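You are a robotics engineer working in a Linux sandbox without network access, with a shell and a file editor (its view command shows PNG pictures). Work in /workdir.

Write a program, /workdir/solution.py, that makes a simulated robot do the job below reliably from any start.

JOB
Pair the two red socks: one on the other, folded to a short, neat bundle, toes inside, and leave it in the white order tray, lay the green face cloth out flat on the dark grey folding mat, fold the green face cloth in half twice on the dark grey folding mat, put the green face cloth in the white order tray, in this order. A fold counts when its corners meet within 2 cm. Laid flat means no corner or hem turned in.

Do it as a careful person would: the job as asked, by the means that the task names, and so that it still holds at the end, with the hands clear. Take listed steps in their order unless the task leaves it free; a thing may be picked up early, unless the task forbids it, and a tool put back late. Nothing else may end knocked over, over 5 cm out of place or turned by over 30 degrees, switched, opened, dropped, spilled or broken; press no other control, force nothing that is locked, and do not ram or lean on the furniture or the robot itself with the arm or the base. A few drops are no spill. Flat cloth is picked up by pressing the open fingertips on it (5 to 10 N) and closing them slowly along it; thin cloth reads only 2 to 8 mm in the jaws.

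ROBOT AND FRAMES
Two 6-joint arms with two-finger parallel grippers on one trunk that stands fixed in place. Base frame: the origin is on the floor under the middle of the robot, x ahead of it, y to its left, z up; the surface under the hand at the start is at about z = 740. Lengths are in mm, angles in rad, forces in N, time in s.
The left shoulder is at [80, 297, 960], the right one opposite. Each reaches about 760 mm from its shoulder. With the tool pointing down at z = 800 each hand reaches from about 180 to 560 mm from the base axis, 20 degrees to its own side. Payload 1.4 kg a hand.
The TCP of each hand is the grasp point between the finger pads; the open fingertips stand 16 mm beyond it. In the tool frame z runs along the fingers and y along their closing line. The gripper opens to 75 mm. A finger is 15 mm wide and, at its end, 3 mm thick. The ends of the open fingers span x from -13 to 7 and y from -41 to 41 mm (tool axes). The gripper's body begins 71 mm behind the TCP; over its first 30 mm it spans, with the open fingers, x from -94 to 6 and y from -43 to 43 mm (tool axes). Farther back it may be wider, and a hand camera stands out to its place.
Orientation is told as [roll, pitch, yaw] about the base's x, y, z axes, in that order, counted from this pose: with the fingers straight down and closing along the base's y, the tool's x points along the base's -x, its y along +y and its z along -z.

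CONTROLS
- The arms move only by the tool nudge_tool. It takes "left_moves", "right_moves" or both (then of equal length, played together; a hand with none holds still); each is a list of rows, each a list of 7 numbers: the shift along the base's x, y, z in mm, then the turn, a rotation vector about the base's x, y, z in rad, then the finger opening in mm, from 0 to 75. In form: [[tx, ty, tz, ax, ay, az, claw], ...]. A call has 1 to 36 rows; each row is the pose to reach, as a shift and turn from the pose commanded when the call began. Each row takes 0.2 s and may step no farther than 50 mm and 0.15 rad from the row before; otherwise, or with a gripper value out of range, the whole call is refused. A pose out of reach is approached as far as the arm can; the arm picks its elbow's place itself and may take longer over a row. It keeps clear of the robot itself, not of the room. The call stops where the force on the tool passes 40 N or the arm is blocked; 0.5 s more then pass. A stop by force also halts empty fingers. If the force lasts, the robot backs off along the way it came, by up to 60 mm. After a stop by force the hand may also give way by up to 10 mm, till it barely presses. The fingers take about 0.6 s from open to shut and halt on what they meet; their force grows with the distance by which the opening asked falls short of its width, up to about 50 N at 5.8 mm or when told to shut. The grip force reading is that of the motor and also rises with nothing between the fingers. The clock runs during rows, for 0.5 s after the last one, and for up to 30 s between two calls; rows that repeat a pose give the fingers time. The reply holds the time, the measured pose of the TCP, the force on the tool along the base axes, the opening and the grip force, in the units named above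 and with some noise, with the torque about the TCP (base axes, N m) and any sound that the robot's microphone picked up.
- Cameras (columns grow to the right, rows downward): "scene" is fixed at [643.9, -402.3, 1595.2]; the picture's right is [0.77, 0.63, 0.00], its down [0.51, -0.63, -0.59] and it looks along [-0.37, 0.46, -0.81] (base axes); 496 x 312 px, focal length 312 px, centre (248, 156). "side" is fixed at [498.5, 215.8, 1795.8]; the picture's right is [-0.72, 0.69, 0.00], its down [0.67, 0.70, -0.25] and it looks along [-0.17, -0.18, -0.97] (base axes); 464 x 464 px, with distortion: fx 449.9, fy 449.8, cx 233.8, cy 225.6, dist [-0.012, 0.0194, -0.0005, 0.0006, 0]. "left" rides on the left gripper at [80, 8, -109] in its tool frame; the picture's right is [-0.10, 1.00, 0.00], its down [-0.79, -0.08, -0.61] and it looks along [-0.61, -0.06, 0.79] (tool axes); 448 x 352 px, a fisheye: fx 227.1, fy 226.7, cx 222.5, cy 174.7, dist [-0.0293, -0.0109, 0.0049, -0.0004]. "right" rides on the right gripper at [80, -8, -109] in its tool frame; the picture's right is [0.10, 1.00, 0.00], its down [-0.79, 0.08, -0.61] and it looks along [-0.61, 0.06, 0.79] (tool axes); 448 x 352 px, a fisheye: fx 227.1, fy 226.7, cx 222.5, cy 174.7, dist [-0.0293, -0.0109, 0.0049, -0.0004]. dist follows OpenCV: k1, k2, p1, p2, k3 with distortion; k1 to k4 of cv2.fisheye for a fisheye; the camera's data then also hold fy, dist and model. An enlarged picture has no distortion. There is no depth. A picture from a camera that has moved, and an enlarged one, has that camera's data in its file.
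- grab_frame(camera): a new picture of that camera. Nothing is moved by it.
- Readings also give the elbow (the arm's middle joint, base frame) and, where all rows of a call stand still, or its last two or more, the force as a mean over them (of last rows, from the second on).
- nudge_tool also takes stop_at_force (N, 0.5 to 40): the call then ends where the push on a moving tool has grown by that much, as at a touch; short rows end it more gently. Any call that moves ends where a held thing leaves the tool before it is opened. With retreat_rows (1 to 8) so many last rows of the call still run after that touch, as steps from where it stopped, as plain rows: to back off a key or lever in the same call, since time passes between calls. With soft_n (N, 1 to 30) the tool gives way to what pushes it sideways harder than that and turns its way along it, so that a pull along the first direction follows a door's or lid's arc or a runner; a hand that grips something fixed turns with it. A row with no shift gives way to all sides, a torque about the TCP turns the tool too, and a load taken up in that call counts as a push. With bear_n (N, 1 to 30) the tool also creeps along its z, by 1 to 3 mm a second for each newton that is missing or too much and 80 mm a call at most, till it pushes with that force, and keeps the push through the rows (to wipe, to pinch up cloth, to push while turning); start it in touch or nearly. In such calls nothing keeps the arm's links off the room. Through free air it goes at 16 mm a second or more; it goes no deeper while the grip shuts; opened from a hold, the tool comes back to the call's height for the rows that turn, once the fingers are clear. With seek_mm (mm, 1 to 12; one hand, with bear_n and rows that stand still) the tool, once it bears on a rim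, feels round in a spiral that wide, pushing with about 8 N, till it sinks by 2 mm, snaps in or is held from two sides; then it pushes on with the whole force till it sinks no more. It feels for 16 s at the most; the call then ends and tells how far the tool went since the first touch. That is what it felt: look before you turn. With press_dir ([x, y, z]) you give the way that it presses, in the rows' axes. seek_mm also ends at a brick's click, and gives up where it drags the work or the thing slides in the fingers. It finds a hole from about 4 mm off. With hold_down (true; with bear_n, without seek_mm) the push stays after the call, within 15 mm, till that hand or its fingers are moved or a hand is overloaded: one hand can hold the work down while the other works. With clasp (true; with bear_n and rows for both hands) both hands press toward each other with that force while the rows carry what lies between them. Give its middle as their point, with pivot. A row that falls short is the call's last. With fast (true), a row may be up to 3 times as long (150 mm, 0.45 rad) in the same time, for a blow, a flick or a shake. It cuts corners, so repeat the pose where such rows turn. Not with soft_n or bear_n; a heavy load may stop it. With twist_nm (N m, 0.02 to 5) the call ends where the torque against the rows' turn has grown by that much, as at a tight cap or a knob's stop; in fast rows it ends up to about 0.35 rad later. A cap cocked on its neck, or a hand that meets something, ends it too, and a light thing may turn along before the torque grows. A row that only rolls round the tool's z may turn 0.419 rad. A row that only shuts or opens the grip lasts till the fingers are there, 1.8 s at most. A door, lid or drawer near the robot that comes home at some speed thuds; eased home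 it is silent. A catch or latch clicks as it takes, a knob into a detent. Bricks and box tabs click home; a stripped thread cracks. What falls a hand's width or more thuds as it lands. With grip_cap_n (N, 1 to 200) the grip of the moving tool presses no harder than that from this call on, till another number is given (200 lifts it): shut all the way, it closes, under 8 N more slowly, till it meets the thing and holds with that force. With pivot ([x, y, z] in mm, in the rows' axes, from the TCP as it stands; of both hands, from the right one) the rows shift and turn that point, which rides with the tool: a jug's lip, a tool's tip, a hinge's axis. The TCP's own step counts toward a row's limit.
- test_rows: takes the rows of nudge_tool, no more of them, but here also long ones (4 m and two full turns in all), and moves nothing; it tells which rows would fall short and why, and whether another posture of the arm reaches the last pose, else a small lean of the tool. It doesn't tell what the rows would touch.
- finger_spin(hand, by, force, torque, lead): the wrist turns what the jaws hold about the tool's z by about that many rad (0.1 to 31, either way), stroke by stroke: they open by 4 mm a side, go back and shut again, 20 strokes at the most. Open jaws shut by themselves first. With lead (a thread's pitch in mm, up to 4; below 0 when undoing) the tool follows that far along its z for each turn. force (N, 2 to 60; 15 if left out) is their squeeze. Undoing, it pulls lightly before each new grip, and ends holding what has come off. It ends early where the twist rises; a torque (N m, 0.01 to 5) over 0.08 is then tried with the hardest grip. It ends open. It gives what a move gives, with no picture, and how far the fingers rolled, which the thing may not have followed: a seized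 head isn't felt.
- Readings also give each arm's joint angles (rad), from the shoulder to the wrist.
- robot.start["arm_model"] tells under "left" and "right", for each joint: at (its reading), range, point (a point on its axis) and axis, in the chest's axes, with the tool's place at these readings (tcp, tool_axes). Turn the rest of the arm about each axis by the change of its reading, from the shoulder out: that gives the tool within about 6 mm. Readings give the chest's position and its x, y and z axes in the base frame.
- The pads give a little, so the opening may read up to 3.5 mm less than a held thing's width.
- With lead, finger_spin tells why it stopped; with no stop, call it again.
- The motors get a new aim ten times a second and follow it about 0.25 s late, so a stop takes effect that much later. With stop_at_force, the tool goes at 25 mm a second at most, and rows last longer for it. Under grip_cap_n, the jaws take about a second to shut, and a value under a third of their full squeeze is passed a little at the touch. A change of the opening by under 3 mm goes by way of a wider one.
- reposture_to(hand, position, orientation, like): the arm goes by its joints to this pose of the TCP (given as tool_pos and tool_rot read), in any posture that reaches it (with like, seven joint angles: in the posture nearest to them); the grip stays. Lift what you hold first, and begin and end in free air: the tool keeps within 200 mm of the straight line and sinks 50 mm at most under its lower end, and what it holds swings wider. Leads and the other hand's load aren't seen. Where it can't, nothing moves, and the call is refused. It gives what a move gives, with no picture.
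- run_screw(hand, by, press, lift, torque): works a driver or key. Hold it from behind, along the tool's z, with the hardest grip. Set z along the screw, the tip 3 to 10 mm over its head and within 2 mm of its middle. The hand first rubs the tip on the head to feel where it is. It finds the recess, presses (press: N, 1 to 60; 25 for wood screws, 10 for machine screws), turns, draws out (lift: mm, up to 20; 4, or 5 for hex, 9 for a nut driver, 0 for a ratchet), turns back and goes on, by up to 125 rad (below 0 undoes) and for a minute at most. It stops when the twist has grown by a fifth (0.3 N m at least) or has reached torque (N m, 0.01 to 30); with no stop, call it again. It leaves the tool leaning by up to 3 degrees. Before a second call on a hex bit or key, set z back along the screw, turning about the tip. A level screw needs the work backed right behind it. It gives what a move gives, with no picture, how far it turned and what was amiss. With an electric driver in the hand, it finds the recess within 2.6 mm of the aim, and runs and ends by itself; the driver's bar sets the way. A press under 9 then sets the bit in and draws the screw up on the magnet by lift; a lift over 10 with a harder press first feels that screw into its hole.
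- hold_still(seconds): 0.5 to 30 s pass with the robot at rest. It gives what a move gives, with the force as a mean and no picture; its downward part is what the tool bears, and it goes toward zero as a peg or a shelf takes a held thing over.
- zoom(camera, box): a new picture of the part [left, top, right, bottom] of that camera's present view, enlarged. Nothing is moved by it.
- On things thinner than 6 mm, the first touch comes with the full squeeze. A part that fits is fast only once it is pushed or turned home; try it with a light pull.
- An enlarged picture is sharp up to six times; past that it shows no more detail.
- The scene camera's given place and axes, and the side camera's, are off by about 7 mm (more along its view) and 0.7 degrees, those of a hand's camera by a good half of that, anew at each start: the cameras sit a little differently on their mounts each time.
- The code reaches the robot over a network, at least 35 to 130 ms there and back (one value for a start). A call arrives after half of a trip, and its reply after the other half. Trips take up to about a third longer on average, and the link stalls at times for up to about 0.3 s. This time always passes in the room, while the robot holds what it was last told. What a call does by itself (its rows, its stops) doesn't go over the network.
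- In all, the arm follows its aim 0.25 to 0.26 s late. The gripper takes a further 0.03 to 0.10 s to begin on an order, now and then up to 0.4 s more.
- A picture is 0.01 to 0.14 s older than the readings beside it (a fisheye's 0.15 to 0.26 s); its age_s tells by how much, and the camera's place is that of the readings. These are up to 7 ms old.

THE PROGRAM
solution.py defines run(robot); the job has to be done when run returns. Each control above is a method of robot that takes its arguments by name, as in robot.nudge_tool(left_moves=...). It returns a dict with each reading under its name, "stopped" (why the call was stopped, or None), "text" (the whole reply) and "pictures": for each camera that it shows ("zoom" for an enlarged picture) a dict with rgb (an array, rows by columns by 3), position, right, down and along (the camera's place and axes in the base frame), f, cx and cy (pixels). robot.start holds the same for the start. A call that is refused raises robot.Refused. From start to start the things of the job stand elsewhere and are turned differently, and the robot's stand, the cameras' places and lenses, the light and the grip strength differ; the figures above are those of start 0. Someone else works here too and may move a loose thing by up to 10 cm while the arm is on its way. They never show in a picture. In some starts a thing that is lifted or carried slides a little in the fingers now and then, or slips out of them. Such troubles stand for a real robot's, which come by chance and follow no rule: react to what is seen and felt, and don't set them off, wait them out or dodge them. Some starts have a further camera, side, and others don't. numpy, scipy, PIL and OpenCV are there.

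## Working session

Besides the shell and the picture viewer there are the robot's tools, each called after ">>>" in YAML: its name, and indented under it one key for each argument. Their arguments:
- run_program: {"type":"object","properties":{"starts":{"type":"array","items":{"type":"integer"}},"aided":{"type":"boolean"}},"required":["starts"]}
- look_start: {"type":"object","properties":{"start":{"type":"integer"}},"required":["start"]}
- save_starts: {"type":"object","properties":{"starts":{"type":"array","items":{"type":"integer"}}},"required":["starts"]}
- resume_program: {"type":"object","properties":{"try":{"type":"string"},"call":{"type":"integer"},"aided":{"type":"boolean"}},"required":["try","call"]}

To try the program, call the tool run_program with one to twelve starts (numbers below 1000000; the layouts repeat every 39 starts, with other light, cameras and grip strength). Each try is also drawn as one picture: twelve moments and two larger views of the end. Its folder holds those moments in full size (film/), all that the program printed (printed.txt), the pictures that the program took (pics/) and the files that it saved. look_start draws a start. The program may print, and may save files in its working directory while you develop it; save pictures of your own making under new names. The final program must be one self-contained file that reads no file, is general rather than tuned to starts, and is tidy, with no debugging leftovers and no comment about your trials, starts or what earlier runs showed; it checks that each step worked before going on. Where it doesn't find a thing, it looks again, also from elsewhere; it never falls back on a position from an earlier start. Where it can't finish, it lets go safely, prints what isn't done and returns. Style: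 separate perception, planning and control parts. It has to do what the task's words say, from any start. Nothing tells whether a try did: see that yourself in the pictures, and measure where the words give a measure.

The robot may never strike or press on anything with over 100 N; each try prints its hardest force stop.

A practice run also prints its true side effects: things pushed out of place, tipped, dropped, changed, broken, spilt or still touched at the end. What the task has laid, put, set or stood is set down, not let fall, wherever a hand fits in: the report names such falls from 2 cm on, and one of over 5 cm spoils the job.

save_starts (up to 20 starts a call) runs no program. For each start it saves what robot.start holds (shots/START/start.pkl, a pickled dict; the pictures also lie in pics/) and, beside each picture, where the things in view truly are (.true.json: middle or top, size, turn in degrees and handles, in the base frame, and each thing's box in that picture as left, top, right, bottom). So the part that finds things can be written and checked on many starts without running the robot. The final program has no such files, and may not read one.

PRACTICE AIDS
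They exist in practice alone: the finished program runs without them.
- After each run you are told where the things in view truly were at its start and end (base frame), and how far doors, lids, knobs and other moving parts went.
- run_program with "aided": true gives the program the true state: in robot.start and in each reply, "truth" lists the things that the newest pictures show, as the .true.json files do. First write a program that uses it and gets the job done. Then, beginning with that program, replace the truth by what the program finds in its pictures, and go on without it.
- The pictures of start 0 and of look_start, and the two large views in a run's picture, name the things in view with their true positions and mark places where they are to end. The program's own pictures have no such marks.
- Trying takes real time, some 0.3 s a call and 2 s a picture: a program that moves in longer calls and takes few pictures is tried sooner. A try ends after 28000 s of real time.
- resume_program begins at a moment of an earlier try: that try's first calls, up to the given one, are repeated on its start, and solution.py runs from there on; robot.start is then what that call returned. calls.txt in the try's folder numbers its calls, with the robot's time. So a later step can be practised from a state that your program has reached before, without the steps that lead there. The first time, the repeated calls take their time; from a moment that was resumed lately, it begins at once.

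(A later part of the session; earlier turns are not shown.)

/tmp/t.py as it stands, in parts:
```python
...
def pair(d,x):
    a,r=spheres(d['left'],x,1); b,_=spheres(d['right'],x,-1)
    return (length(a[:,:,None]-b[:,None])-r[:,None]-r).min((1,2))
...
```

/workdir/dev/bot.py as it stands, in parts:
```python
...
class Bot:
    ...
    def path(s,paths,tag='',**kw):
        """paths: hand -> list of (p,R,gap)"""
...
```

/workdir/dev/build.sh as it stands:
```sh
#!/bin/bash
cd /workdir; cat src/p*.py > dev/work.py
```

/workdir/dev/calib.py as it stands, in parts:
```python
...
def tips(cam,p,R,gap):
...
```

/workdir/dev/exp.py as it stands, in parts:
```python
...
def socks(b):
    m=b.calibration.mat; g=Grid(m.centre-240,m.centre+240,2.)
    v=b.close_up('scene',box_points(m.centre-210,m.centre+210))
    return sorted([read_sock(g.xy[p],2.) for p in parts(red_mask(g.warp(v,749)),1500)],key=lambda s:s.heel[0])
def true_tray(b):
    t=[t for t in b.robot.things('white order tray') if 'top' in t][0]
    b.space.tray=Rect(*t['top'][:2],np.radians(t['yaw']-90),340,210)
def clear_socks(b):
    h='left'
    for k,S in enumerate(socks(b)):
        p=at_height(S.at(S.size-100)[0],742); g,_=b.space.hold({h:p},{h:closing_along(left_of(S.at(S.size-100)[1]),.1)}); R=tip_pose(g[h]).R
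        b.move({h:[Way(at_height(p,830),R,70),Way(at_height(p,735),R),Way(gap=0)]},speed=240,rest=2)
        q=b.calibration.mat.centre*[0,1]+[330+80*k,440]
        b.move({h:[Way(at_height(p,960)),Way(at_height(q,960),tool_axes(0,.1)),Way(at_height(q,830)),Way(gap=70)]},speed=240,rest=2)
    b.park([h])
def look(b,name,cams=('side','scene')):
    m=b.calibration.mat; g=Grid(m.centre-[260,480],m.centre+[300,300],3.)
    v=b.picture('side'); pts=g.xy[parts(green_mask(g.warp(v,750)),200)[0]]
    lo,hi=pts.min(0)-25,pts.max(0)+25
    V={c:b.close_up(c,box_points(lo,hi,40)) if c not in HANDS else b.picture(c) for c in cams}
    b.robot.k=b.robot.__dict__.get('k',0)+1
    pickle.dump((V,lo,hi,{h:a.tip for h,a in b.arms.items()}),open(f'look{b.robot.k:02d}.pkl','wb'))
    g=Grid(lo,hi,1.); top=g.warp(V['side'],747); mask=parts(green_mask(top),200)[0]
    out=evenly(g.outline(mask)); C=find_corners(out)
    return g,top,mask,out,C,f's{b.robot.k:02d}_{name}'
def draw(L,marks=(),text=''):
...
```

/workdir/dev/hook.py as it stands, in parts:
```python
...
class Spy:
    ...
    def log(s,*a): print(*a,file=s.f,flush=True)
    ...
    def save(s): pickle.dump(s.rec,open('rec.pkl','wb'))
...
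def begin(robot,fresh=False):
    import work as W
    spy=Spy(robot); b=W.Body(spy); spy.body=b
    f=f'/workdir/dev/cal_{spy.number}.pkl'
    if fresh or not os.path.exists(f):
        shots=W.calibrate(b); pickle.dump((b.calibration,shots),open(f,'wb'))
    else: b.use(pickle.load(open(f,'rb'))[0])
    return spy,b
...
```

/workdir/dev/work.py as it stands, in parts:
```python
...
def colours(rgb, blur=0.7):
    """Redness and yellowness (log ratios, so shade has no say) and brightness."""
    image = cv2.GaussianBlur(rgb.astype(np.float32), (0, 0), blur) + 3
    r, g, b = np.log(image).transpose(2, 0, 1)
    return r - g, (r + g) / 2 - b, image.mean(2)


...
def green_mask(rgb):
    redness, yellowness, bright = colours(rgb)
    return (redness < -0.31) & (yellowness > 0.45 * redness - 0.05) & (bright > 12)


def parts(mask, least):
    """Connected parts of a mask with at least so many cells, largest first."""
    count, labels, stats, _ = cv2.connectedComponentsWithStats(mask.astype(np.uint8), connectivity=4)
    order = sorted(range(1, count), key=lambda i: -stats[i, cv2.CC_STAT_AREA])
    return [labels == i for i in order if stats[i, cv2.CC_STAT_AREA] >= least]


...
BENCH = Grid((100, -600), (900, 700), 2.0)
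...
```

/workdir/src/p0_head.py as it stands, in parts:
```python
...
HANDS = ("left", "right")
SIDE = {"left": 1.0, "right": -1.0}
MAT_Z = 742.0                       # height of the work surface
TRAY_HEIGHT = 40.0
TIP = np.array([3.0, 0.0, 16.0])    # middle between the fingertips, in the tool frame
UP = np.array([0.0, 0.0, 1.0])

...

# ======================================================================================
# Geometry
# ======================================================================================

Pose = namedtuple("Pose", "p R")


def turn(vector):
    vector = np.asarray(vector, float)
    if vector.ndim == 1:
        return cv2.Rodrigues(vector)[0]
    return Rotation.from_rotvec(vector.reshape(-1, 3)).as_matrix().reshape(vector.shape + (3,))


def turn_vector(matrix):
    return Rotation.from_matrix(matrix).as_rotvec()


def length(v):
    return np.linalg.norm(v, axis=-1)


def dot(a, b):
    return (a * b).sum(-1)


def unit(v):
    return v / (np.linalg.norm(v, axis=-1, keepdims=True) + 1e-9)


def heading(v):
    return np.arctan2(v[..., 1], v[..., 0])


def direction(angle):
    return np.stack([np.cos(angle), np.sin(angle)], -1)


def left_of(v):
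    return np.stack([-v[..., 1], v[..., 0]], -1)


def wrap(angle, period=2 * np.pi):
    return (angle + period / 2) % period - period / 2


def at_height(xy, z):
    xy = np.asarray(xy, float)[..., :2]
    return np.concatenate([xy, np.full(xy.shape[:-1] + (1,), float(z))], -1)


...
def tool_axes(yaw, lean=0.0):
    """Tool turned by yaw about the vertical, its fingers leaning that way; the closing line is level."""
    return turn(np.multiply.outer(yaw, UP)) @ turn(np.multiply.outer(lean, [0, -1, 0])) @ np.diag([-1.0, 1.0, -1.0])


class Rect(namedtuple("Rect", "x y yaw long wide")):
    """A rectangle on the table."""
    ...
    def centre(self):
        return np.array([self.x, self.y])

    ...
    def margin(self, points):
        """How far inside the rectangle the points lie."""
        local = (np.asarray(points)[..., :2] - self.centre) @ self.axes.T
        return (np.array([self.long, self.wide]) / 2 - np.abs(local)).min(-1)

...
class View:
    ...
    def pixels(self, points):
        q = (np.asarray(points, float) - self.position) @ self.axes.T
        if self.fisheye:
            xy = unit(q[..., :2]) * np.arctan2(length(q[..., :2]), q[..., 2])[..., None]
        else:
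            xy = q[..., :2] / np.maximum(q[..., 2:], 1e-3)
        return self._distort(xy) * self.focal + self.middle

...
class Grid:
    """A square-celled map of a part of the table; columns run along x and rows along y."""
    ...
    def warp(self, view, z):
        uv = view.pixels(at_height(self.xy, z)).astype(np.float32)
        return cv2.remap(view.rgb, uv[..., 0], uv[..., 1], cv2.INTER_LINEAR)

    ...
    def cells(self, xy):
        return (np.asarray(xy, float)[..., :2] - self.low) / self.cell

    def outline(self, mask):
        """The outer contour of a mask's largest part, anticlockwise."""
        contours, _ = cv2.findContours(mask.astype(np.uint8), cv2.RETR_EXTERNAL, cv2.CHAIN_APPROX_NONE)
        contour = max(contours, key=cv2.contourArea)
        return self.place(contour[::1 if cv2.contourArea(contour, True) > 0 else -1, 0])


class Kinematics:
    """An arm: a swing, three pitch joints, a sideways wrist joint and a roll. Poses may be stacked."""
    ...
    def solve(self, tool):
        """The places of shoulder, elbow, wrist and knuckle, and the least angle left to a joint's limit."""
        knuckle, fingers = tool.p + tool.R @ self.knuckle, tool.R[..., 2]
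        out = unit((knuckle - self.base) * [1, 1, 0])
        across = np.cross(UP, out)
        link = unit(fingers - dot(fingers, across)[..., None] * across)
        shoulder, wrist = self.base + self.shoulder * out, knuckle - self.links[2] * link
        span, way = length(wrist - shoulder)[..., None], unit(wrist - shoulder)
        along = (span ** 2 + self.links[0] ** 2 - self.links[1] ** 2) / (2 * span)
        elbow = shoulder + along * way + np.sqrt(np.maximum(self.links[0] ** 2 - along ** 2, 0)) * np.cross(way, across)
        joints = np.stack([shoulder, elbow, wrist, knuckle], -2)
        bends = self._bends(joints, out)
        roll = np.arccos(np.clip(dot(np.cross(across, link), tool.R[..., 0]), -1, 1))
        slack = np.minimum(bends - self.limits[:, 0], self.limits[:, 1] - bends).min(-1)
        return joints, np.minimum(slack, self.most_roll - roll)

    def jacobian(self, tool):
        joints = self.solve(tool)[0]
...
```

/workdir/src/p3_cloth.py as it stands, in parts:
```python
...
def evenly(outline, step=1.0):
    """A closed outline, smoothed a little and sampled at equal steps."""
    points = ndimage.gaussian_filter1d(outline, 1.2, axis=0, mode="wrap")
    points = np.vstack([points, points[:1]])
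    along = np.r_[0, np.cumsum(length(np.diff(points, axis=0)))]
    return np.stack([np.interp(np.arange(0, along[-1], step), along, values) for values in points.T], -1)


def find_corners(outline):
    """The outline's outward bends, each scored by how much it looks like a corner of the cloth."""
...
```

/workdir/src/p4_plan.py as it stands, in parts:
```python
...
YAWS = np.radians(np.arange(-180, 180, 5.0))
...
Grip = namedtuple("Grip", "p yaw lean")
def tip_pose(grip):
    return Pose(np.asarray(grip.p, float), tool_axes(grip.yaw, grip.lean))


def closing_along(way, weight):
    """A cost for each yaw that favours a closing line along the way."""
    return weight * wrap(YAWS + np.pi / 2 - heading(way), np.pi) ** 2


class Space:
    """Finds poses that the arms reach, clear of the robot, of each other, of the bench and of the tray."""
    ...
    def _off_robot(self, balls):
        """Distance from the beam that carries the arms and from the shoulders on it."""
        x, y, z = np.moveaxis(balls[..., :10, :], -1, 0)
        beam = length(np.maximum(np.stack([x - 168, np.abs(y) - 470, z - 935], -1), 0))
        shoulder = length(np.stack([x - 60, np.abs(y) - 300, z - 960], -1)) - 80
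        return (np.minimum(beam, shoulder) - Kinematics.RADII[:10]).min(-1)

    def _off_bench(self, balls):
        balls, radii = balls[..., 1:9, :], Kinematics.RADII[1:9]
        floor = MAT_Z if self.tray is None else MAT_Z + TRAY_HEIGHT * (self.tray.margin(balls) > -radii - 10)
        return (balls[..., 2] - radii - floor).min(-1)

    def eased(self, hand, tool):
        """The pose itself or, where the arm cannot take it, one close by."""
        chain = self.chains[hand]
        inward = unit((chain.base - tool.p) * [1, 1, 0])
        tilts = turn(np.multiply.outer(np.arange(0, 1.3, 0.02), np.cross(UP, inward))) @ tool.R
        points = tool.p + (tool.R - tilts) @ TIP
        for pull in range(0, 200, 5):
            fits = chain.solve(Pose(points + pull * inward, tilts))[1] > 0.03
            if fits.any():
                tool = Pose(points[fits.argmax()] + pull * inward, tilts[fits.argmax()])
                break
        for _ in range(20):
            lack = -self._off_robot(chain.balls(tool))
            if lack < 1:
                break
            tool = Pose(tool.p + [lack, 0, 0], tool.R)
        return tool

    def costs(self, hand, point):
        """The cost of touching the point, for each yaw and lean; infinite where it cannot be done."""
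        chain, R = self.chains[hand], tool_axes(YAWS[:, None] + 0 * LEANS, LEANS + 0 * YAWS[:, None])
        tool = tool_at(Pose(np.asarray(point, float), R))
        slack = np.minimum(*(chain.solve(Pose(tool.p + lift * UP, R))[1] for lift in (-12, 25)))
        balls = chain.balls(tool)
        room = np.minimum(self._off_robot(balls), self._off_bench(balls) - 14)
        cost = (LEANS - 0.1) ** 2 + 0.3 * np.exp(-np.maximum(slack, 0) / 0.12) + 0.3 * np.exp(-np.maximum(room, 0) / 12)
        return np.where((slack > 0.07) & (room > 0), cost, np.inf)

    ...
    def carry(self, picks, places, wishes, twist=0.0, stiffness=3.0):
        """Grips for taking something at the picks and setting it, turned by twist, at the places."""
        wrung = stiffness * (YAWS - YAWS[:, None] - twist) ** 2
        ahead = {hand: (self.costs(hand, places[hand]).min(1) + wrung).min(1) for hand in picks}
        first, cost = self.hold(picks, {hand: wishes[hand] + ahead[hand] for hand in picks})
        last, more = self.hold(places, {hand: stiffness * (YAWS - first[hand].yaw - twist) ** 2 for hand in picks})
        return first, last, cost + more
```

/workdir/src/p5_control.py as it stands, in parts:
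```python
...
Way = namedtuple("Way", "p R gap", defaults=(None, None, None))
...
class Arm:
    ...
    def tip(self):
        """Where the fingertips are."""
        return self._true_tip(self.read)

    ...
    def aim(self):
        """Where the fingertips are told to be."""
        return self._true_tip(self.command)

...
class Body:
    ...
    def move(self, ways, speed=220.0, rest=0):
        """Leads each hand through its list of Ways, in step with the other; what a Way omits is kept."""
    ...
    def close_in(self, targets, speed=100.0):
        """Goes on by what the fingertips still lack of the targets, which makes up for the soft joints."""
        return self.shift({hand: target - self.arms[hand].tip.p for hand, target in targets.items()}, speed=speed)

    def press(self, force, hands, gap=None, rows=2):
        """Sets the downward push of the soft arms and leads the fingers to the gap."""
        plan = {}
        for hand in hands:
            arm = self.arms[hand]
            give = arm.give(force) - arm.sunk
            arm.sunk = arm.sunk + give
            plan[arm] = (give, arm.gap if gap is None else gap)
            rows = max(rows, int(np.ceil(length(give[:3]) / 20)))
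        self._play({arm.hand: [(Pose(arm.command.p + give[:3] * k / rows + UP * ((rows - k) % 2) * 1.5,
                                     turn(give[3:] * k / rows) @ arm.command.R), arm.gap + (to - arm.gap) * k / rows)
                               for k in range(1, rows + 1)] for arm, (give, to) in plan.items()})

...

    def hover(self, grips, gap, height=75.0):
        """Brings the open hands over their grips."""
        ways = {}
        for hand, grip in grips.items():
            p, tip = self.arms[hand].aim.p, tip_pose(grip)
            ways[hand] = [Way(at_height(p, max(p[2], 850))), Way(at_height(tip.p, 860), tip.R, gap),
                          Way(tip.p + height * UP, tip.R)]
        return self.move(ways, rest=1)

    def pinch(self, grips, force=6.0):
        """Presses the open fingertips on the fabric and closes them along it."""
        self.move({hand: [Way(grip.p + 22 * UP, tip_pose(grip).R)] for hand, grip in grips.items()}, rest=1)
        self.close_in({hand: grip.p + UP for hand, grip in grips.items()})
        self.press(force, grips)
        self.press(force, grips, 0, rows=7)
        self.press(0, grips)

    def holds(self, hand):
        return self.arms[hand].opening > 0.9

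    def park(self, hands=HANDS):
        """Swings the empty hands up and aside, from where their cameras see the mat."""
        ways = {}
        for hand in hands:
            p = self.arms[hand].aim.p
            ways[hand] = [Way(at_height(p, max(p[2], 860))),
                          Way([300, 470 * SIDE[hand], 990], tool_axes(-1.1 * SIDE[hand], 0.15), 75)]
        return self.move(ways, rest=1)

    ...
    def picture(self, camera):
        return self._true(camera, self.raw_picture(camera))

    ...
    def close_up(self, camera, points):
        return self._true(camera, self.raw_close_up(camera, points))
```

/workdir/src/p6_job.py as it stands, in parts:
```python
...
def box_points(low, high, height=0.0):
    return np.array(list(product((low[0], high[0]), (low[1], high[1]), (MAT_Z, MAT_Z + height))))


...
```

View /workdir/dev/m1.png

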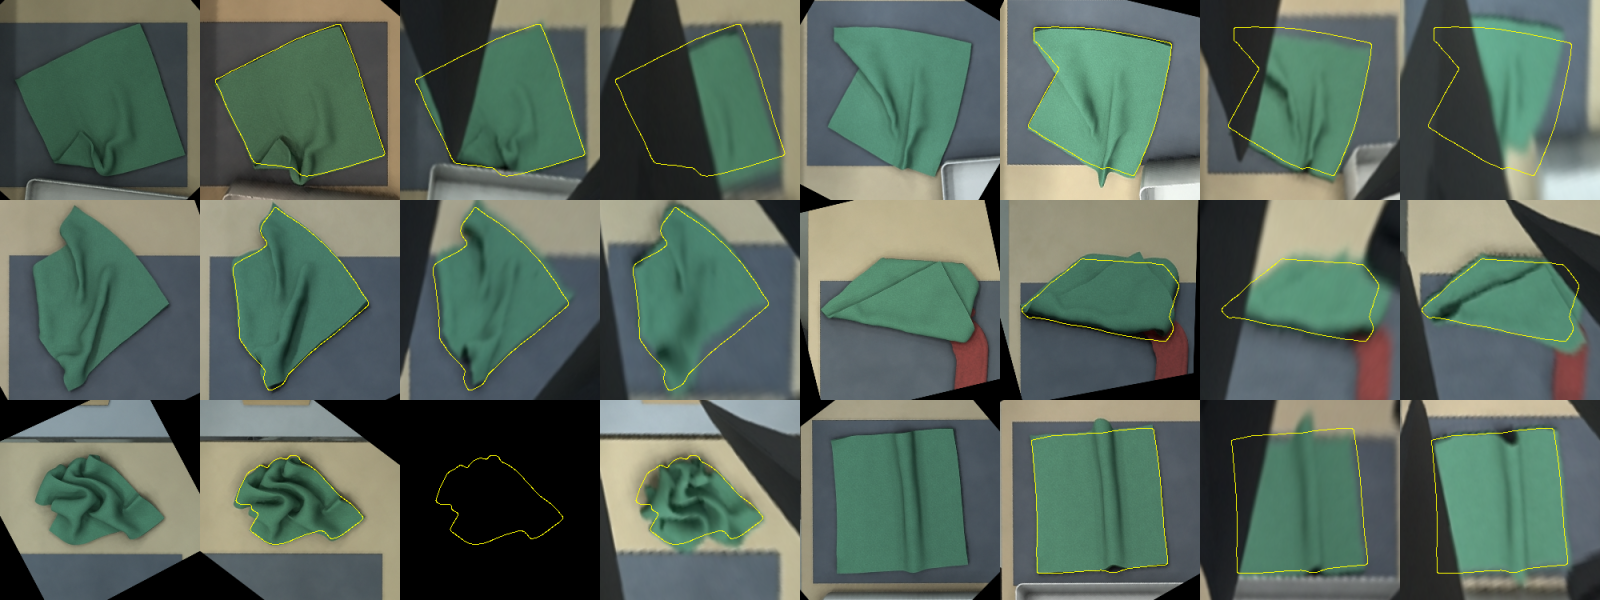

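```bash
cd /workdir && python3 - <<'E'
s=open('src/p0_head.py').read()
s=s.replace('''"""The places of shoulder, elbow, wrist and knuckle, and the least angle left to a joint's limit."""''','''"""The places of shoulder, elbow, wrist and knuckle, the least angle to a pitch limit, and the roll."""''')
s=s.replace('''        roll = np.arccos(np.clip(dot(np.cross(across, link), tool.R[..., 0]), -1, 1))
        slack = np.minimum(bends - self.limits[:, 0], self.limits[:, 1] - bends).min(-1)
        return joints, np.minimum(slack, self.most_roll - roll)
''','''        slack = np.minimum(bends - self.limits[:, 0], self.limits[:, 1] - bends).min(-1)
        back = np.cross(across, link)
        return joints, slack, np.arctan2(-dot(back, tool.R[..., 1]), dot(back, tool.R[..., 0]))
''')
s=s.replace('''TRAY_HEIGHT = 40.0
''','''TRAY_HEIGHT = 40.0
CLOTH_SIDE = 278.0
''')
open('src/p0_head.py','w').write(s)
s=open('src/p4_plan.py').read()
s=s.replace('''        inward = unit((chain.base - tool.p) * [1, 1, 0])
''','''        inward = unit((chain.base - tool.p) * [1, 1, 0])
        roll = chain.solve(tool)[2]
        tool = Pose(tool.p, tool.R @ turn(UP * (np.clip(roll, 0.1 - chain.most_roll, chain.most_roll - 0.1) - roll)))
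''')
s=s.replace('''            fits = chain.solve(Pose(points + pull * inward, tilts))[1] > 0.03
''','''            _, slack, roll = chain.solve(Pose(points + pull * inward, tilts))
            fits = (slack > 0.03) & (np.abs(roll) < chain.most_roll - 0.02)
''')
s=s.replace('''        balls = chain.balls(tool)
        room = np.minimum(self._off_robot(balls), self._off_bench(balls) - 14)
''','''        slack = np.minimum(slack, chain.most_roll - 0.15 - np.abs(chain.solve(tool)[2]))
        balls = chain.balls(tool)
        room = np.minimum(self._off_robot(balls), self._off_bench(balls) - 14)
        if self.tray is not None:
            fingers = point + np.multiply.outer([-24, 24], R[..., 1])
            room = np.minimum(room, np.abs(self.tray.margin(fingers)).min(0) - 10)
            room = np.minimum(room, np.abs(self.tray.margin(point)) - 22)
''')
s+='''

# ======================================================================================
# Planning: the face cloth
# ======================================================================================

ANY_YAW = np.zeros(len(YAWS))


def cloth_place(mat, tray):
    """The square on the mat, within reach and clear of the tray, where the cloth is to lie."""
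    def badness(square):
        rim = np.concatenate([np.linspace(a, b, 12) for a, b in zip(square.corners, np.roll(square.corners, 1, 0))])
        return (3 * max(0, 14 - mat.margin(rim).min()) + 2 * max(0, 32 + tray.margin(rim).max())
                + 0.3 * abs(square.x - 420) + 0.2 * abs(square.y - mat.y))

    return min((Rect(*(mat.centre + shift), mat.yaw, CLOTH_SIDE, CLOTH_SIDE)
                for shift in product(range(-60, 61, 4), range(-100, 21, 4))), key=badness)


def plan_drag(space, corners, place, chance):
    """One hand takes the heap by its side nearest to the mat and draws it across the mat."""
    plans = []
    for corner, hand in product(corners, HANDS):
        way = unit(place.centre - np.mean([c.p for c in corners], axis=0))
        pick = at_height(corner.p + 18 * corner.inward, MAT_Z)
        first, last, cost = space.carry({hand: pick}, {hand: at_height(place.centre + 95 * way, MAT_Z)},
                                        {hand: ANY_YAW}, stiffness=0.1)
        plans.append((cost - 0.3 * corner.score - corner.p @ way / 100 + chance.normal(0, 0.1), first, last))
    cost, first, last = min(plans, key=lambda plan: plan[0])
    return (first, last) if np.isfinite(cost) else None


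def plan_lift(space, outline, corners, place, chance):
    """Two grips, best at neighbouring corners, by which the cloth is hung up and laid on its place."""
    pairs = []
    for a, b in combinations(corners, 2):
        span, aside = length(a.p - b.p) / CLOTH_SIDE, (outline - a.p) @ left_of(unit(b.p - a.p))
        if 0.5 < span < 1.08:
            bulge = min(aside.max(), -aside.min())
            pairs.append((bulge / 60 - a.score - b.score - 0.7 * span + chance.normal(0, 0.07), a, b))
    places = {hand: at_height(place.centre + [13 - CLOTH_SIDE / 2, 126 * SIDE[hand]], MAT_Z) for hand in HANDS}
    best, best_cost = None, np.inf
    for pair_cost, *pair in sorted(pairs, key=lambda pair: pair[0])[:8]:
        for left, right in permutations(pair):
            twist = wrap(np.pi / 2 - heading(left.p - right.p))
            cost = pair_cost + 0.2 * twist ** 2
            if cost < best_cost and abs(twist) < 1.9:
                picks = {hand: at_height(c.p + 22 * c.inward, MAT_Z) for hand, c in zip(HANDS, (left, right))}
                first, last, strain = space.carry(picks, places, dict.fromkeys(HANDS, ANY_YAW), twist, 0.4)
                if cost + 0.3 * strain < best_cost:
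                    best, best_cost = (first, last), cost + 0.3 * strain
    return best


def arch(first, last, top, count=8):
    """Poses along a pointed arch from one grip to another."""
    poses = []
    for angle in np.linspace(0, np.pi, count + 1)[1:]:
        share = (1 - np.cos(angle)) / 2
        rise = top * (np.sin(angle) + 1 - abs(np.cos(angle))) / 2
        p, yaw, lean = (a + share * (b - a) for a, b in zip(first, last))
        poses.append(tip_pose(Grip(p + rise * UP, yaw, lean)))
    return poses
'''
open('src/p4_plan.py','w').write(s)

s=open('src/p3_cloth.py').read()
s+='''

class Sight:
    """One thing as a picture shows it, mapped onto the plane that it lies in."""

    def __init__(self, grid, top, mask, z):
        self.grid, self.top, self.mask, self.z = grid, top, ndimage.binary_fill_holes(mask), z
        self.outline = evenly(grid.outline(self.mask))
        self.points = grid.xy[self.mask]
        self.centre = self.points.mean(0)
        self.area = len(self.points) * grid.cell ** 2

    def covers(self, xy):
        columns, rows = np.moveaxis(self.grid.cells(xy), -1, 0)
        return ndimage.map_coordinates(self.mask.astype(np.float32), [rows, columns], order=1)

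    def shade(self):
        """Brightness against its surroundings within the thing, as a log ratio; creases show dark."""
        inside = cv2.erode(self.mask.astype(np.uint8), np.ones((7, 7))).astype(np.float32)
        level = np.log(colours(self.top, 1.0)[2])
        around = cv2.GaussianBlur(level * inside, (0, 0), 14) / (cv2.GaussianBlur(inside, (0, 0), 14) + 1e-6)
        return (level - around) * inside


def four_corners(outline):
    """The four-sided figure that the outline's straight sides make, anticlockwise."""
    corners = Rect.around(outline).corners
    for _ in range(2):
        ends = []
        for a, b in zip(corners, np.roll(corners, -1, 0)):
            way = unit(b - a)
            along, aside = (outline - a) @ way, (outline - a) @ left_of(way)
            side = (np.abs(aside) < 25) & (along > 15) & (along < length(b - a) - 15)
            if side.sum() < 10:
                return corners
            slope, offset = np.polyfit(along[side], aside[side], 1)
            ends.append((a + offset * left_of(way), way + slope * left_of(way)))
        corners = np.array([p + u * np.linalg.solve(np.c_[u, -v], q - p)[0]
                            for (p, u), (q, v) in zip(ends, ends[-1:] + ends[:-1])])
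    return corners


def drift(view, sight, colour, point, reach=20):
    """How far from the sight a hand's picture shows the thing around a point, and the share that still differs."""
    grid = Grid(point[:2] - 90, point[:2] + 90, 1.5)
    top = grid.warp(view, sight.z)
    seen = colour(top)
    known = (length(grid.xy - point[:2]) < 85) & (view.pixels(at_height(grid.xy, sight.z))[..., 1] < 150)
    known &= top.max(2) > 0
    xy, seen = grid.xy[known], seen[known]

    def differs(shift):
        return np.abs(sight.covers(xy - shift) - seen).mean()

    best = np.zeros(2)
    for step in (reach / 3, reach / 9, reach / 27):
        best = min((best + step * np.array(s) for s in product(range(-2, 3), repeat=2)),
                   key=lambda shift: differs(shift) + 4e-5 * shift @ shift)
    return best, differs(best)
'''
open('src/p3_cloth.py','w').write(s)

s=open('src/p5_control.py').read()
s=s.replace('''    def press(self, force, hands, gap=None, rows=2):''','''    def press(self, force, hands, gap=None, rows=2, slides=None):''')
s=s.replace('''            plan[arm] = (give, arm.gap if gap is None else gap)
''','''            plan[arm] = (give + np.r_[slides[hand] if slides else (0, 0), 0, 0, 0, 0], arm.gap if gap is None else gap)
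''')
s=s.replace('''    def hover(self, grips, gap, height=75.0):''','''    def _in_turn(self, ways, points, far_first):
        """Moves hands that work close to each other one after the other."""
        if len(ways) == 1 or points["left"][1] - points["right"][1] > 200:
            return self.move(ways, rest=2)
        problems = [self.move({hand: ways[hand]}, rest=2)
                    for hand in sorted(ways, key=lambda hand: points[hand][0], reverse=far_first)]
        return problems[0] or problems[1]

    def hover(self, grips, gap, height=75.0):''')
s=s.replace('''                          Way(tip.p + height * UP, tip.R)]
        return self.move(ways, rest=1)''','''                          Way(tip.p + height * UP, tip.R)]
        return self._in_turn(ways, {hand: grip.p for hand, grip in grips.items()}, True)''')
s=s.replace('''    def pinch(self, grips, force=6.0):''','''    def pinch(self, grips, force=6.0, slides=None):''')
s=s.replace("self.press(force, grips, 0, rows=7)","self.press(force, grips, 0, 7, slides)")
s=s.replace('''from where their cameras see the mat."""''','''out of the cameras' way."""''')
s=s.replace('''            ways[hand] = [Way(at_height(p, max(p[2], 860))),
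                          Way([300, 470 * SIDE[hand], 990], tool_axes(-1.1 * SIDE[hand], 0.15), 75)]
        return self.move(ways, rest=1)''','''            ways[hand] = [Way(at_height(p, max(p[2], 850))), Way([260, 500 * SIDE[hand], 940], tool_axes(0.0), 40)]
        return self._in_turn(ways, {hand: self.arms[hand].aim.p for hand in hands}, False)''')
open('src/p5_control.py','w').write(s)
E
cat > dev/exp2.py <<'E'
from exp import *
def see(b,colour=green_mask,z=745,cam=None):
    cam=cam or b.cam; g=Grid(BENCH.low,BENCH.xy[-1,-1],3.)
    pts=g.xy[parts(colour(g.warp(b.picture(cam),750)),200)[0]]; lo,hi=pts.min(0)-25,pts.max(0)+25
    v=b.close_up(cam,box_points(lo,hi,15)); g=Grid(lo,hi,1.); top=g.warp(v,z)
    return Sight(g,top,parts(colour(top),200)[0],z)
def show(b,S,name,marks=(),text='',lines=()):
    b.robot.k=b.robot.__dict__.get('k',0)+1; g=S.grid; im=np.ascontiguousarray(S.top[...,::-1]).copy(); n=f's{b.robot.k:02d}_{name}'
    pickle.dump(S,open(n+'.pkl','wb'))
    I=lambda p:tuple(int(v) for v in g.cells(p).round())
    for p in marks: cv2.circle(im,I(p),3,(0,0,255),-1)
    cv2.putText(im,text,(3,im.shape[0]-5),0,.5,(255,255,255),1); cv2.imwrite(n+'.png',im)
def refine(b,S,G,colour=green_mask):
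    out={}
    for h,g in G.items():
        v=b.picture(h); d,e=drift(v,S,colour,g.p); b.robot.log('drift',h,d,round(e,3))
        out[h]=g._replace(p=g.p+np.r_[d,0]) if e<.06 else g
    return out
def sep(b): return length(b.arms['left'].tip.p-b.arms['right'].tip.p)/2
def let_down(b,hands):
    b.move({h:[Way(at_height(b.arms[h].tip.p,752)),Way(gap=36),Way(at_height(b.arms[h].tip.p,800))] for h in hands},rest=1); b.park(hands)
def take(b,S,G,gap,slides=None,least=1.5):
    if b.hover(G,gap): b.park(); return None
    G=refine(b,S,G); b.pinch(G,slides=slides)
    b.shift({h:UP*22 for h in G},speed=100,rest=1)
    b.robot.log('took',[b.arms[h].opening for h in G])
    if min(b.arms[h].opening for h in G)<least: let_down(b,list(G)); return None
    return G
def flatness(S,place,mat):
    q=four_corners(S.outline); sides=length(q-np.roll(q,1,0)); tips=cKDTree(S.outline).query(q)[0]; sh=S.shade()
    yaw=wrap(heading(q[1]-q[0]),np.pi/2); dark=(sh<-.08).sum()
    ok=sides.min()>268 and np.ptp(sides)<10 and tips.max()<8 and dark<150 and abs(yaw)<.15 and mat.margin(q).min()>0 and abs(S.centre[0]-place.x)<30
    return ok,q,f'{sides.min():.0f}-{sides.max():.0f} t{tips.max():.0f} d{dark} y{np.degrees(yaw):.0f} m{mat.margin(q).min():.0f}'
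def lay_flat(b,place,rng):
    m=b.calibration.mat
    for it in range(7):
        S=see(b); ok,q,text=flatness(S,place,m)
        if ok: show(b,S,'flat',text=text); return S,q
        C=find_corners(S.outline); plan=plan_lift(b.space,S.outline,C,place,rng) if length(S.centre-place.centre)<170 else None
        if not plan:
            f,e=plan_drag(b.space,C,place,rng); (h,)=f; show(b,S,'drag',[f[h].p],text)
            if not take(b,S,f,40): continue
            way=unit(e[h].p-f[h].p); R=tip_pose(e[h]).R
            b.move({h:[Way(f[h].p+way*30+UP*50),Way(e[h].p-way*30+UP*40,R),Way(e[h].p+UP*10,R),Way(gap=40),Way(e[h].p+way*12+UP*55)]},speed=[200,200,120,200,200]); b.park([h]); continue
        f,e=plan; show(b,S,'lift',[f[h].p for h in HANDS],text)
        if not take(b,S,f,34): continue
        half=min(sep(b),120)-6; x0=e['left'].p[0]; R={h:tool_axes(e[h].yaw*.7,.6) for h in HANDS}
        P=lambda h,x,z:np.array([x,place.y+SIDE[h]*half,z])
        b.move({h:[Way(f[h].p+UP*60),Way(P(h,x0+250,1060),R[h])] for h in HANDS})
        while half<200 and all(b.holds(h) for h in HANDS):
            half+=12; b.move({h:[Way(P(h,x0+250,1060),R[h])] for h in HANDS},speed=80,rest=1)
            if half-sep(b)>9: half=sep(b)+3; break
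        b.move({h:[Way(P(h,x0+390,1040),R[h])] for h in HANDS},speed=150,rest=3)
        b.move({h:[Way(P(h,x0+70,772),tip_pose(e[h]).R),Way(P(h,x0,752),tip_pose(e[h]).R)] for h in HANDS},speed=[170,100],rest=1)
        b.move({h:[Way(gap=36),Way(P(h,x0-6,795)+[0,SIDE[h]*8,0])] for h in HANDS}); b.park()
    return None,None
def named(q,yaw=0):
    c=q.mean(0); return {(int(np.sign(p[0]-c[0])),int(np.sign(p[1]-c[1]))):p for p in q}
def fold(b,S,picks,places,closing,gap,slides,z,least,w=1.,over=3):
    f,e,cost=b.space.carry({h:at_height(p,742) for h,p in picks.items()},{h:at_height(p,742) for h,p in places.items()},{h:closing_along(closing,w) for h in picks})
    b.robot.log('fold',round(cost,2),{h:np.degrees([f[h].yaw,f[h].lean,e[h].yaw,e[h].lean]) for h in f})
    if not np.isfinite(cost) or not take(b,S,f,gap,slides,least): return False
    A={}
    for h in f:
        sl=np.r_[slides[h],0] if slides else 0; way=unit(e[h].p-f[h].p)
        f[h]=f[h]._replace(p=f[h].p+sl); e[h]=e[h]._replace(p=at_height(e[h].p+sl+way*over,z))
        A[h]=arch(f[h],e[h]._replace(p=e[h].p+UP*10),length(e[h].p-f[h].p)/2-8)
    b.move({h:[Way(*p) for p in A[h]] for h in f},speed=150,rest=1)
    b.close_in({h:e[h].p for h in f}); b.robot.log('at',{h:b.arms[h].tip.p-e[h].p for h in f},[b.arms[h].opening for h in f])
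    b.move({h:[Way(b.arms[h].aim.p+UP*2-(np.r_[slides[h],0] if slides else 0),gap=gap),Way(b.arms[h].aim.p+way*10+UP*45-(np.r_[slides[h],0] if slides else 0))] for h in f},speed=[80,150])
    b.park(list(f)); return True
E
cat > solution.py <<'E'
import sys; sys.path.insert(0,'/workdir/dev')
from exp2 import *
def run(robot):
    spy,b=begin(robot,True); b.park(); true_tray(b); m=b.calibration.mat; b.cam='scene'; rng=np.random.default_rng(0)
    for k in range(3):
        if (m.margin(np.concatenate([S.points for S in socks(b)] or [np.zeros((1,2))]))>0).any(): clear_socks(b)
    place=cloth_place(m,b.space.tray); spy.log(place)
    for rep in range(2):
        S,q=lay_flat(b,place,rng)
        if S is None: break
        v=(spy.number+2*rep)%4; w=(spy.number//4+spy.number+rep)%4
        Q=named(q); X,Y=np.eye(2)
        gap,ix,iy,sl,cl=[(32,11,19,14,Y),(40,11,14,14,Y),(40,12,23,0,Y),(36,13,15,0,X)][v]
        P=lambda sx,h:Q[sx,int(SIDE[h])]-[sx*ix,SIDE[h]*iy]
        for t in range(2):
            if fold(b,S,{h:P(1,h) for h in HANDS},{h:P(-1,h) for h in HANDS},cl,gap,{h:-SIDE[h]*sl*Y for h in HANDS},752,1.5,1 if v<3 else .3): break
            S=see(b); Q=named(four_corners(S.outline))
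        show(b,see(b,cam='side',z=746),f'f1v{v}',[Q[-1,1],Q[-1,-1]]); S=see(b,z=746); show(b,S,'f1scene',[Q[-1,1],Q[-1,-1]])
        for t in range(2):
            Q=named(four_corners(S.outline))
            if len(Q)<4: break
            gap,ix,iy,sl=[(44,14,12,0),(36,20,12,0),(50,16,12,12),(50,0,15,0)][w]
            if w==3:
                h='left' if m.y>30 else 'right'; s=int(SIDE[h]); P=lambda s:(Q[1,s]+Q[-1,s])/2-[0,s*iy]
                done=fold(b,S,{h:P(s)},{h:P(-s)},Y,gap,None,757,1.5)
            else:
                P=lambda sx,s:Q[sx,s]-[sx*ix,s*iy]; opts=[]
                for far in HANDS:
                    sx={h:1 if h==far else -1 for h in HANDS}
                    opts.append((b.space.carry({h:at_height(P(sx[h],1),742) for h in HANDS},{h:at_height(P(sx[h],-1),742) for h in HANDS},{h:closing_along(X,1) for h in HANDS})[2],sx))
                sx=min(opts,key=lambda o:o[0])[1]
                done=fold(b,S,{h:P(sx[h],1) for h in HANDS},{h:P(sx[h],-1) for h in HANDS},X,gap,{h:-sx[h]*sl*X for h in HANDS},757,1.5)
            if done: break
            S=see(b,z=746)
        show(b,see(b,cam='side',z=748),f'f2w{w}',list(Q.values())); show(b,see(b,z=748),'f2scene',list(Q.values()))
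    spy.save()
E
dev/build.sh; cat > /tmp/t6.py <<'E'
import sys; sys.path.insert(0,'/workdir/dev')
from exp2 import *
import glob
st=pickle.load(open('/workdir/shots/12/start.pkl','rb'))
K={h:Kinematics(st['arm_model'][h],np.array(st['chest position'])) for h in HANDS}; sp=Space(K)
R=tool_axes(2.6,.2); print(K['left'].solve(Pose(np.array([400,300,800.]),R))[2], K['left'].solve(sp.eased('left',Pose(np.array([400,300,800.]),R)))[2])
for s in (0,2,11,12):
  m=pickle.load(open(f'/workdir/dev/cal_{s}.pkl','rb'))[0].mat; sp.tray=Rect(m.x,m.y+285,0,340,210); t=time.time(); place=cloth_place(m,sp.tray)
  for k in (2,4,6,8,10):
    V,lo,hi,_=pickle.load(open(f'/workdir/runs/010_start{s}/look{k:02d}.pkl','rb')); g=Grid(lo,hi,1.); o=''
    for cam in ('side','scene'):
        top=g.warp(V[cam],745); S=Sight(g,top,parts(green_mask(top),200)[0],745); r=flatness(S,place,m); o+=f' | {r[0]} {r[2]}'
    print(s,k,o)
  t=time.time(); C=find_corners(S.outline); plan_lift(sp,S.outline,C,place,np.random.default_rng(0)); plan_drag(sp,C,place,np.random.default_rng(0)); print(time.time()-t,np.array(place[:2])-m.centre)
E
python3 /tmp/t6.py
```

```text
-2.5929698121971816 -1.9097380142179434
0 2  | False 231-292 t33 d2861 y-18 m-6 | False 239-284 t40 d2945 y-25 m-2
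0 4  | True 275-281 t5 d40 y1 m22 | True 270-278 t7 d36 y1 m24
0 6  | True 274-280 t5 d88 y1 m24 | True 271-278 t8 d70 y1 m24
0 8  | False 259-281 t7 d1919 y-1 m19 | False 254-278 t9 d1625 y3 m22
0 10  | False 270-280 t6 d186 y-1 m20 | False 266-278 t8 d156 y1 m22
0.33376431465148926 [40.  0.]
2 2  | False 250-280 t16 d2552 y-33 m-30 | False 251-284 t23 d2640 y-34 m-25
2 4  | False 245-279 t5 d4415 y-5 m15 | False 244-285 t7 d4338 y-6 m6
2 6  | True 270-278 t6 d0 y1 m21 | True 270-280 t5 d52 y1 m19
2 8  | True 271-278 t6 d0 y1 m20 | False 271-280 t9 d57 y1 m18
2 10  | False 268-278 t8 d0 y-0 m15 | False 268-279 t8 d46 y-0 m13
0.36011266708374023 [-28.   0.]
11 2  | False 120-333 t33 d1002 y-22 m-114 | False 126-343 t54 d1459 y-9 m-116
11 4  | False 272-279 t6 d137 y8 m-17 | False 273-280 t6 d128 y10 m-17
11 6  | True 274-281 t4 d0 y1 m22 | True 275-282 t5 d0 y1 m22
11 8  | False 50-288 t22 d3004 y-21 m-71 | False 51-291 t23 d3624 y-21 m-71
11 10  | False 265-280 t9 d446 y0 m12 | False 266-281 t8 d397 y0 m10
0.3278634548187256 [-32.   0.]
12 2  | False 210-278 t25 d5398 y33 m-107 | False 204-284 t25 d5503 y35 m-107
12 4  | False 278-282 t6 d38 y11 m-45 | False 272-288 t10 d282 y12 m-46
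12 6  | False 219-283 t12 d5594 y-1 m11 | False 223-303 t31 d6047 y1 m3
12 8  | False 276-282 t6 d0 y-8 m-14 | False 276-284 t6 d524 y-8 m-14
12 10  | False 256-284 t8 d2194 y-3 m-1 | False 257-295 t9 d2377 y1 m1
0.3739287853240967 [-40.   0.]
```

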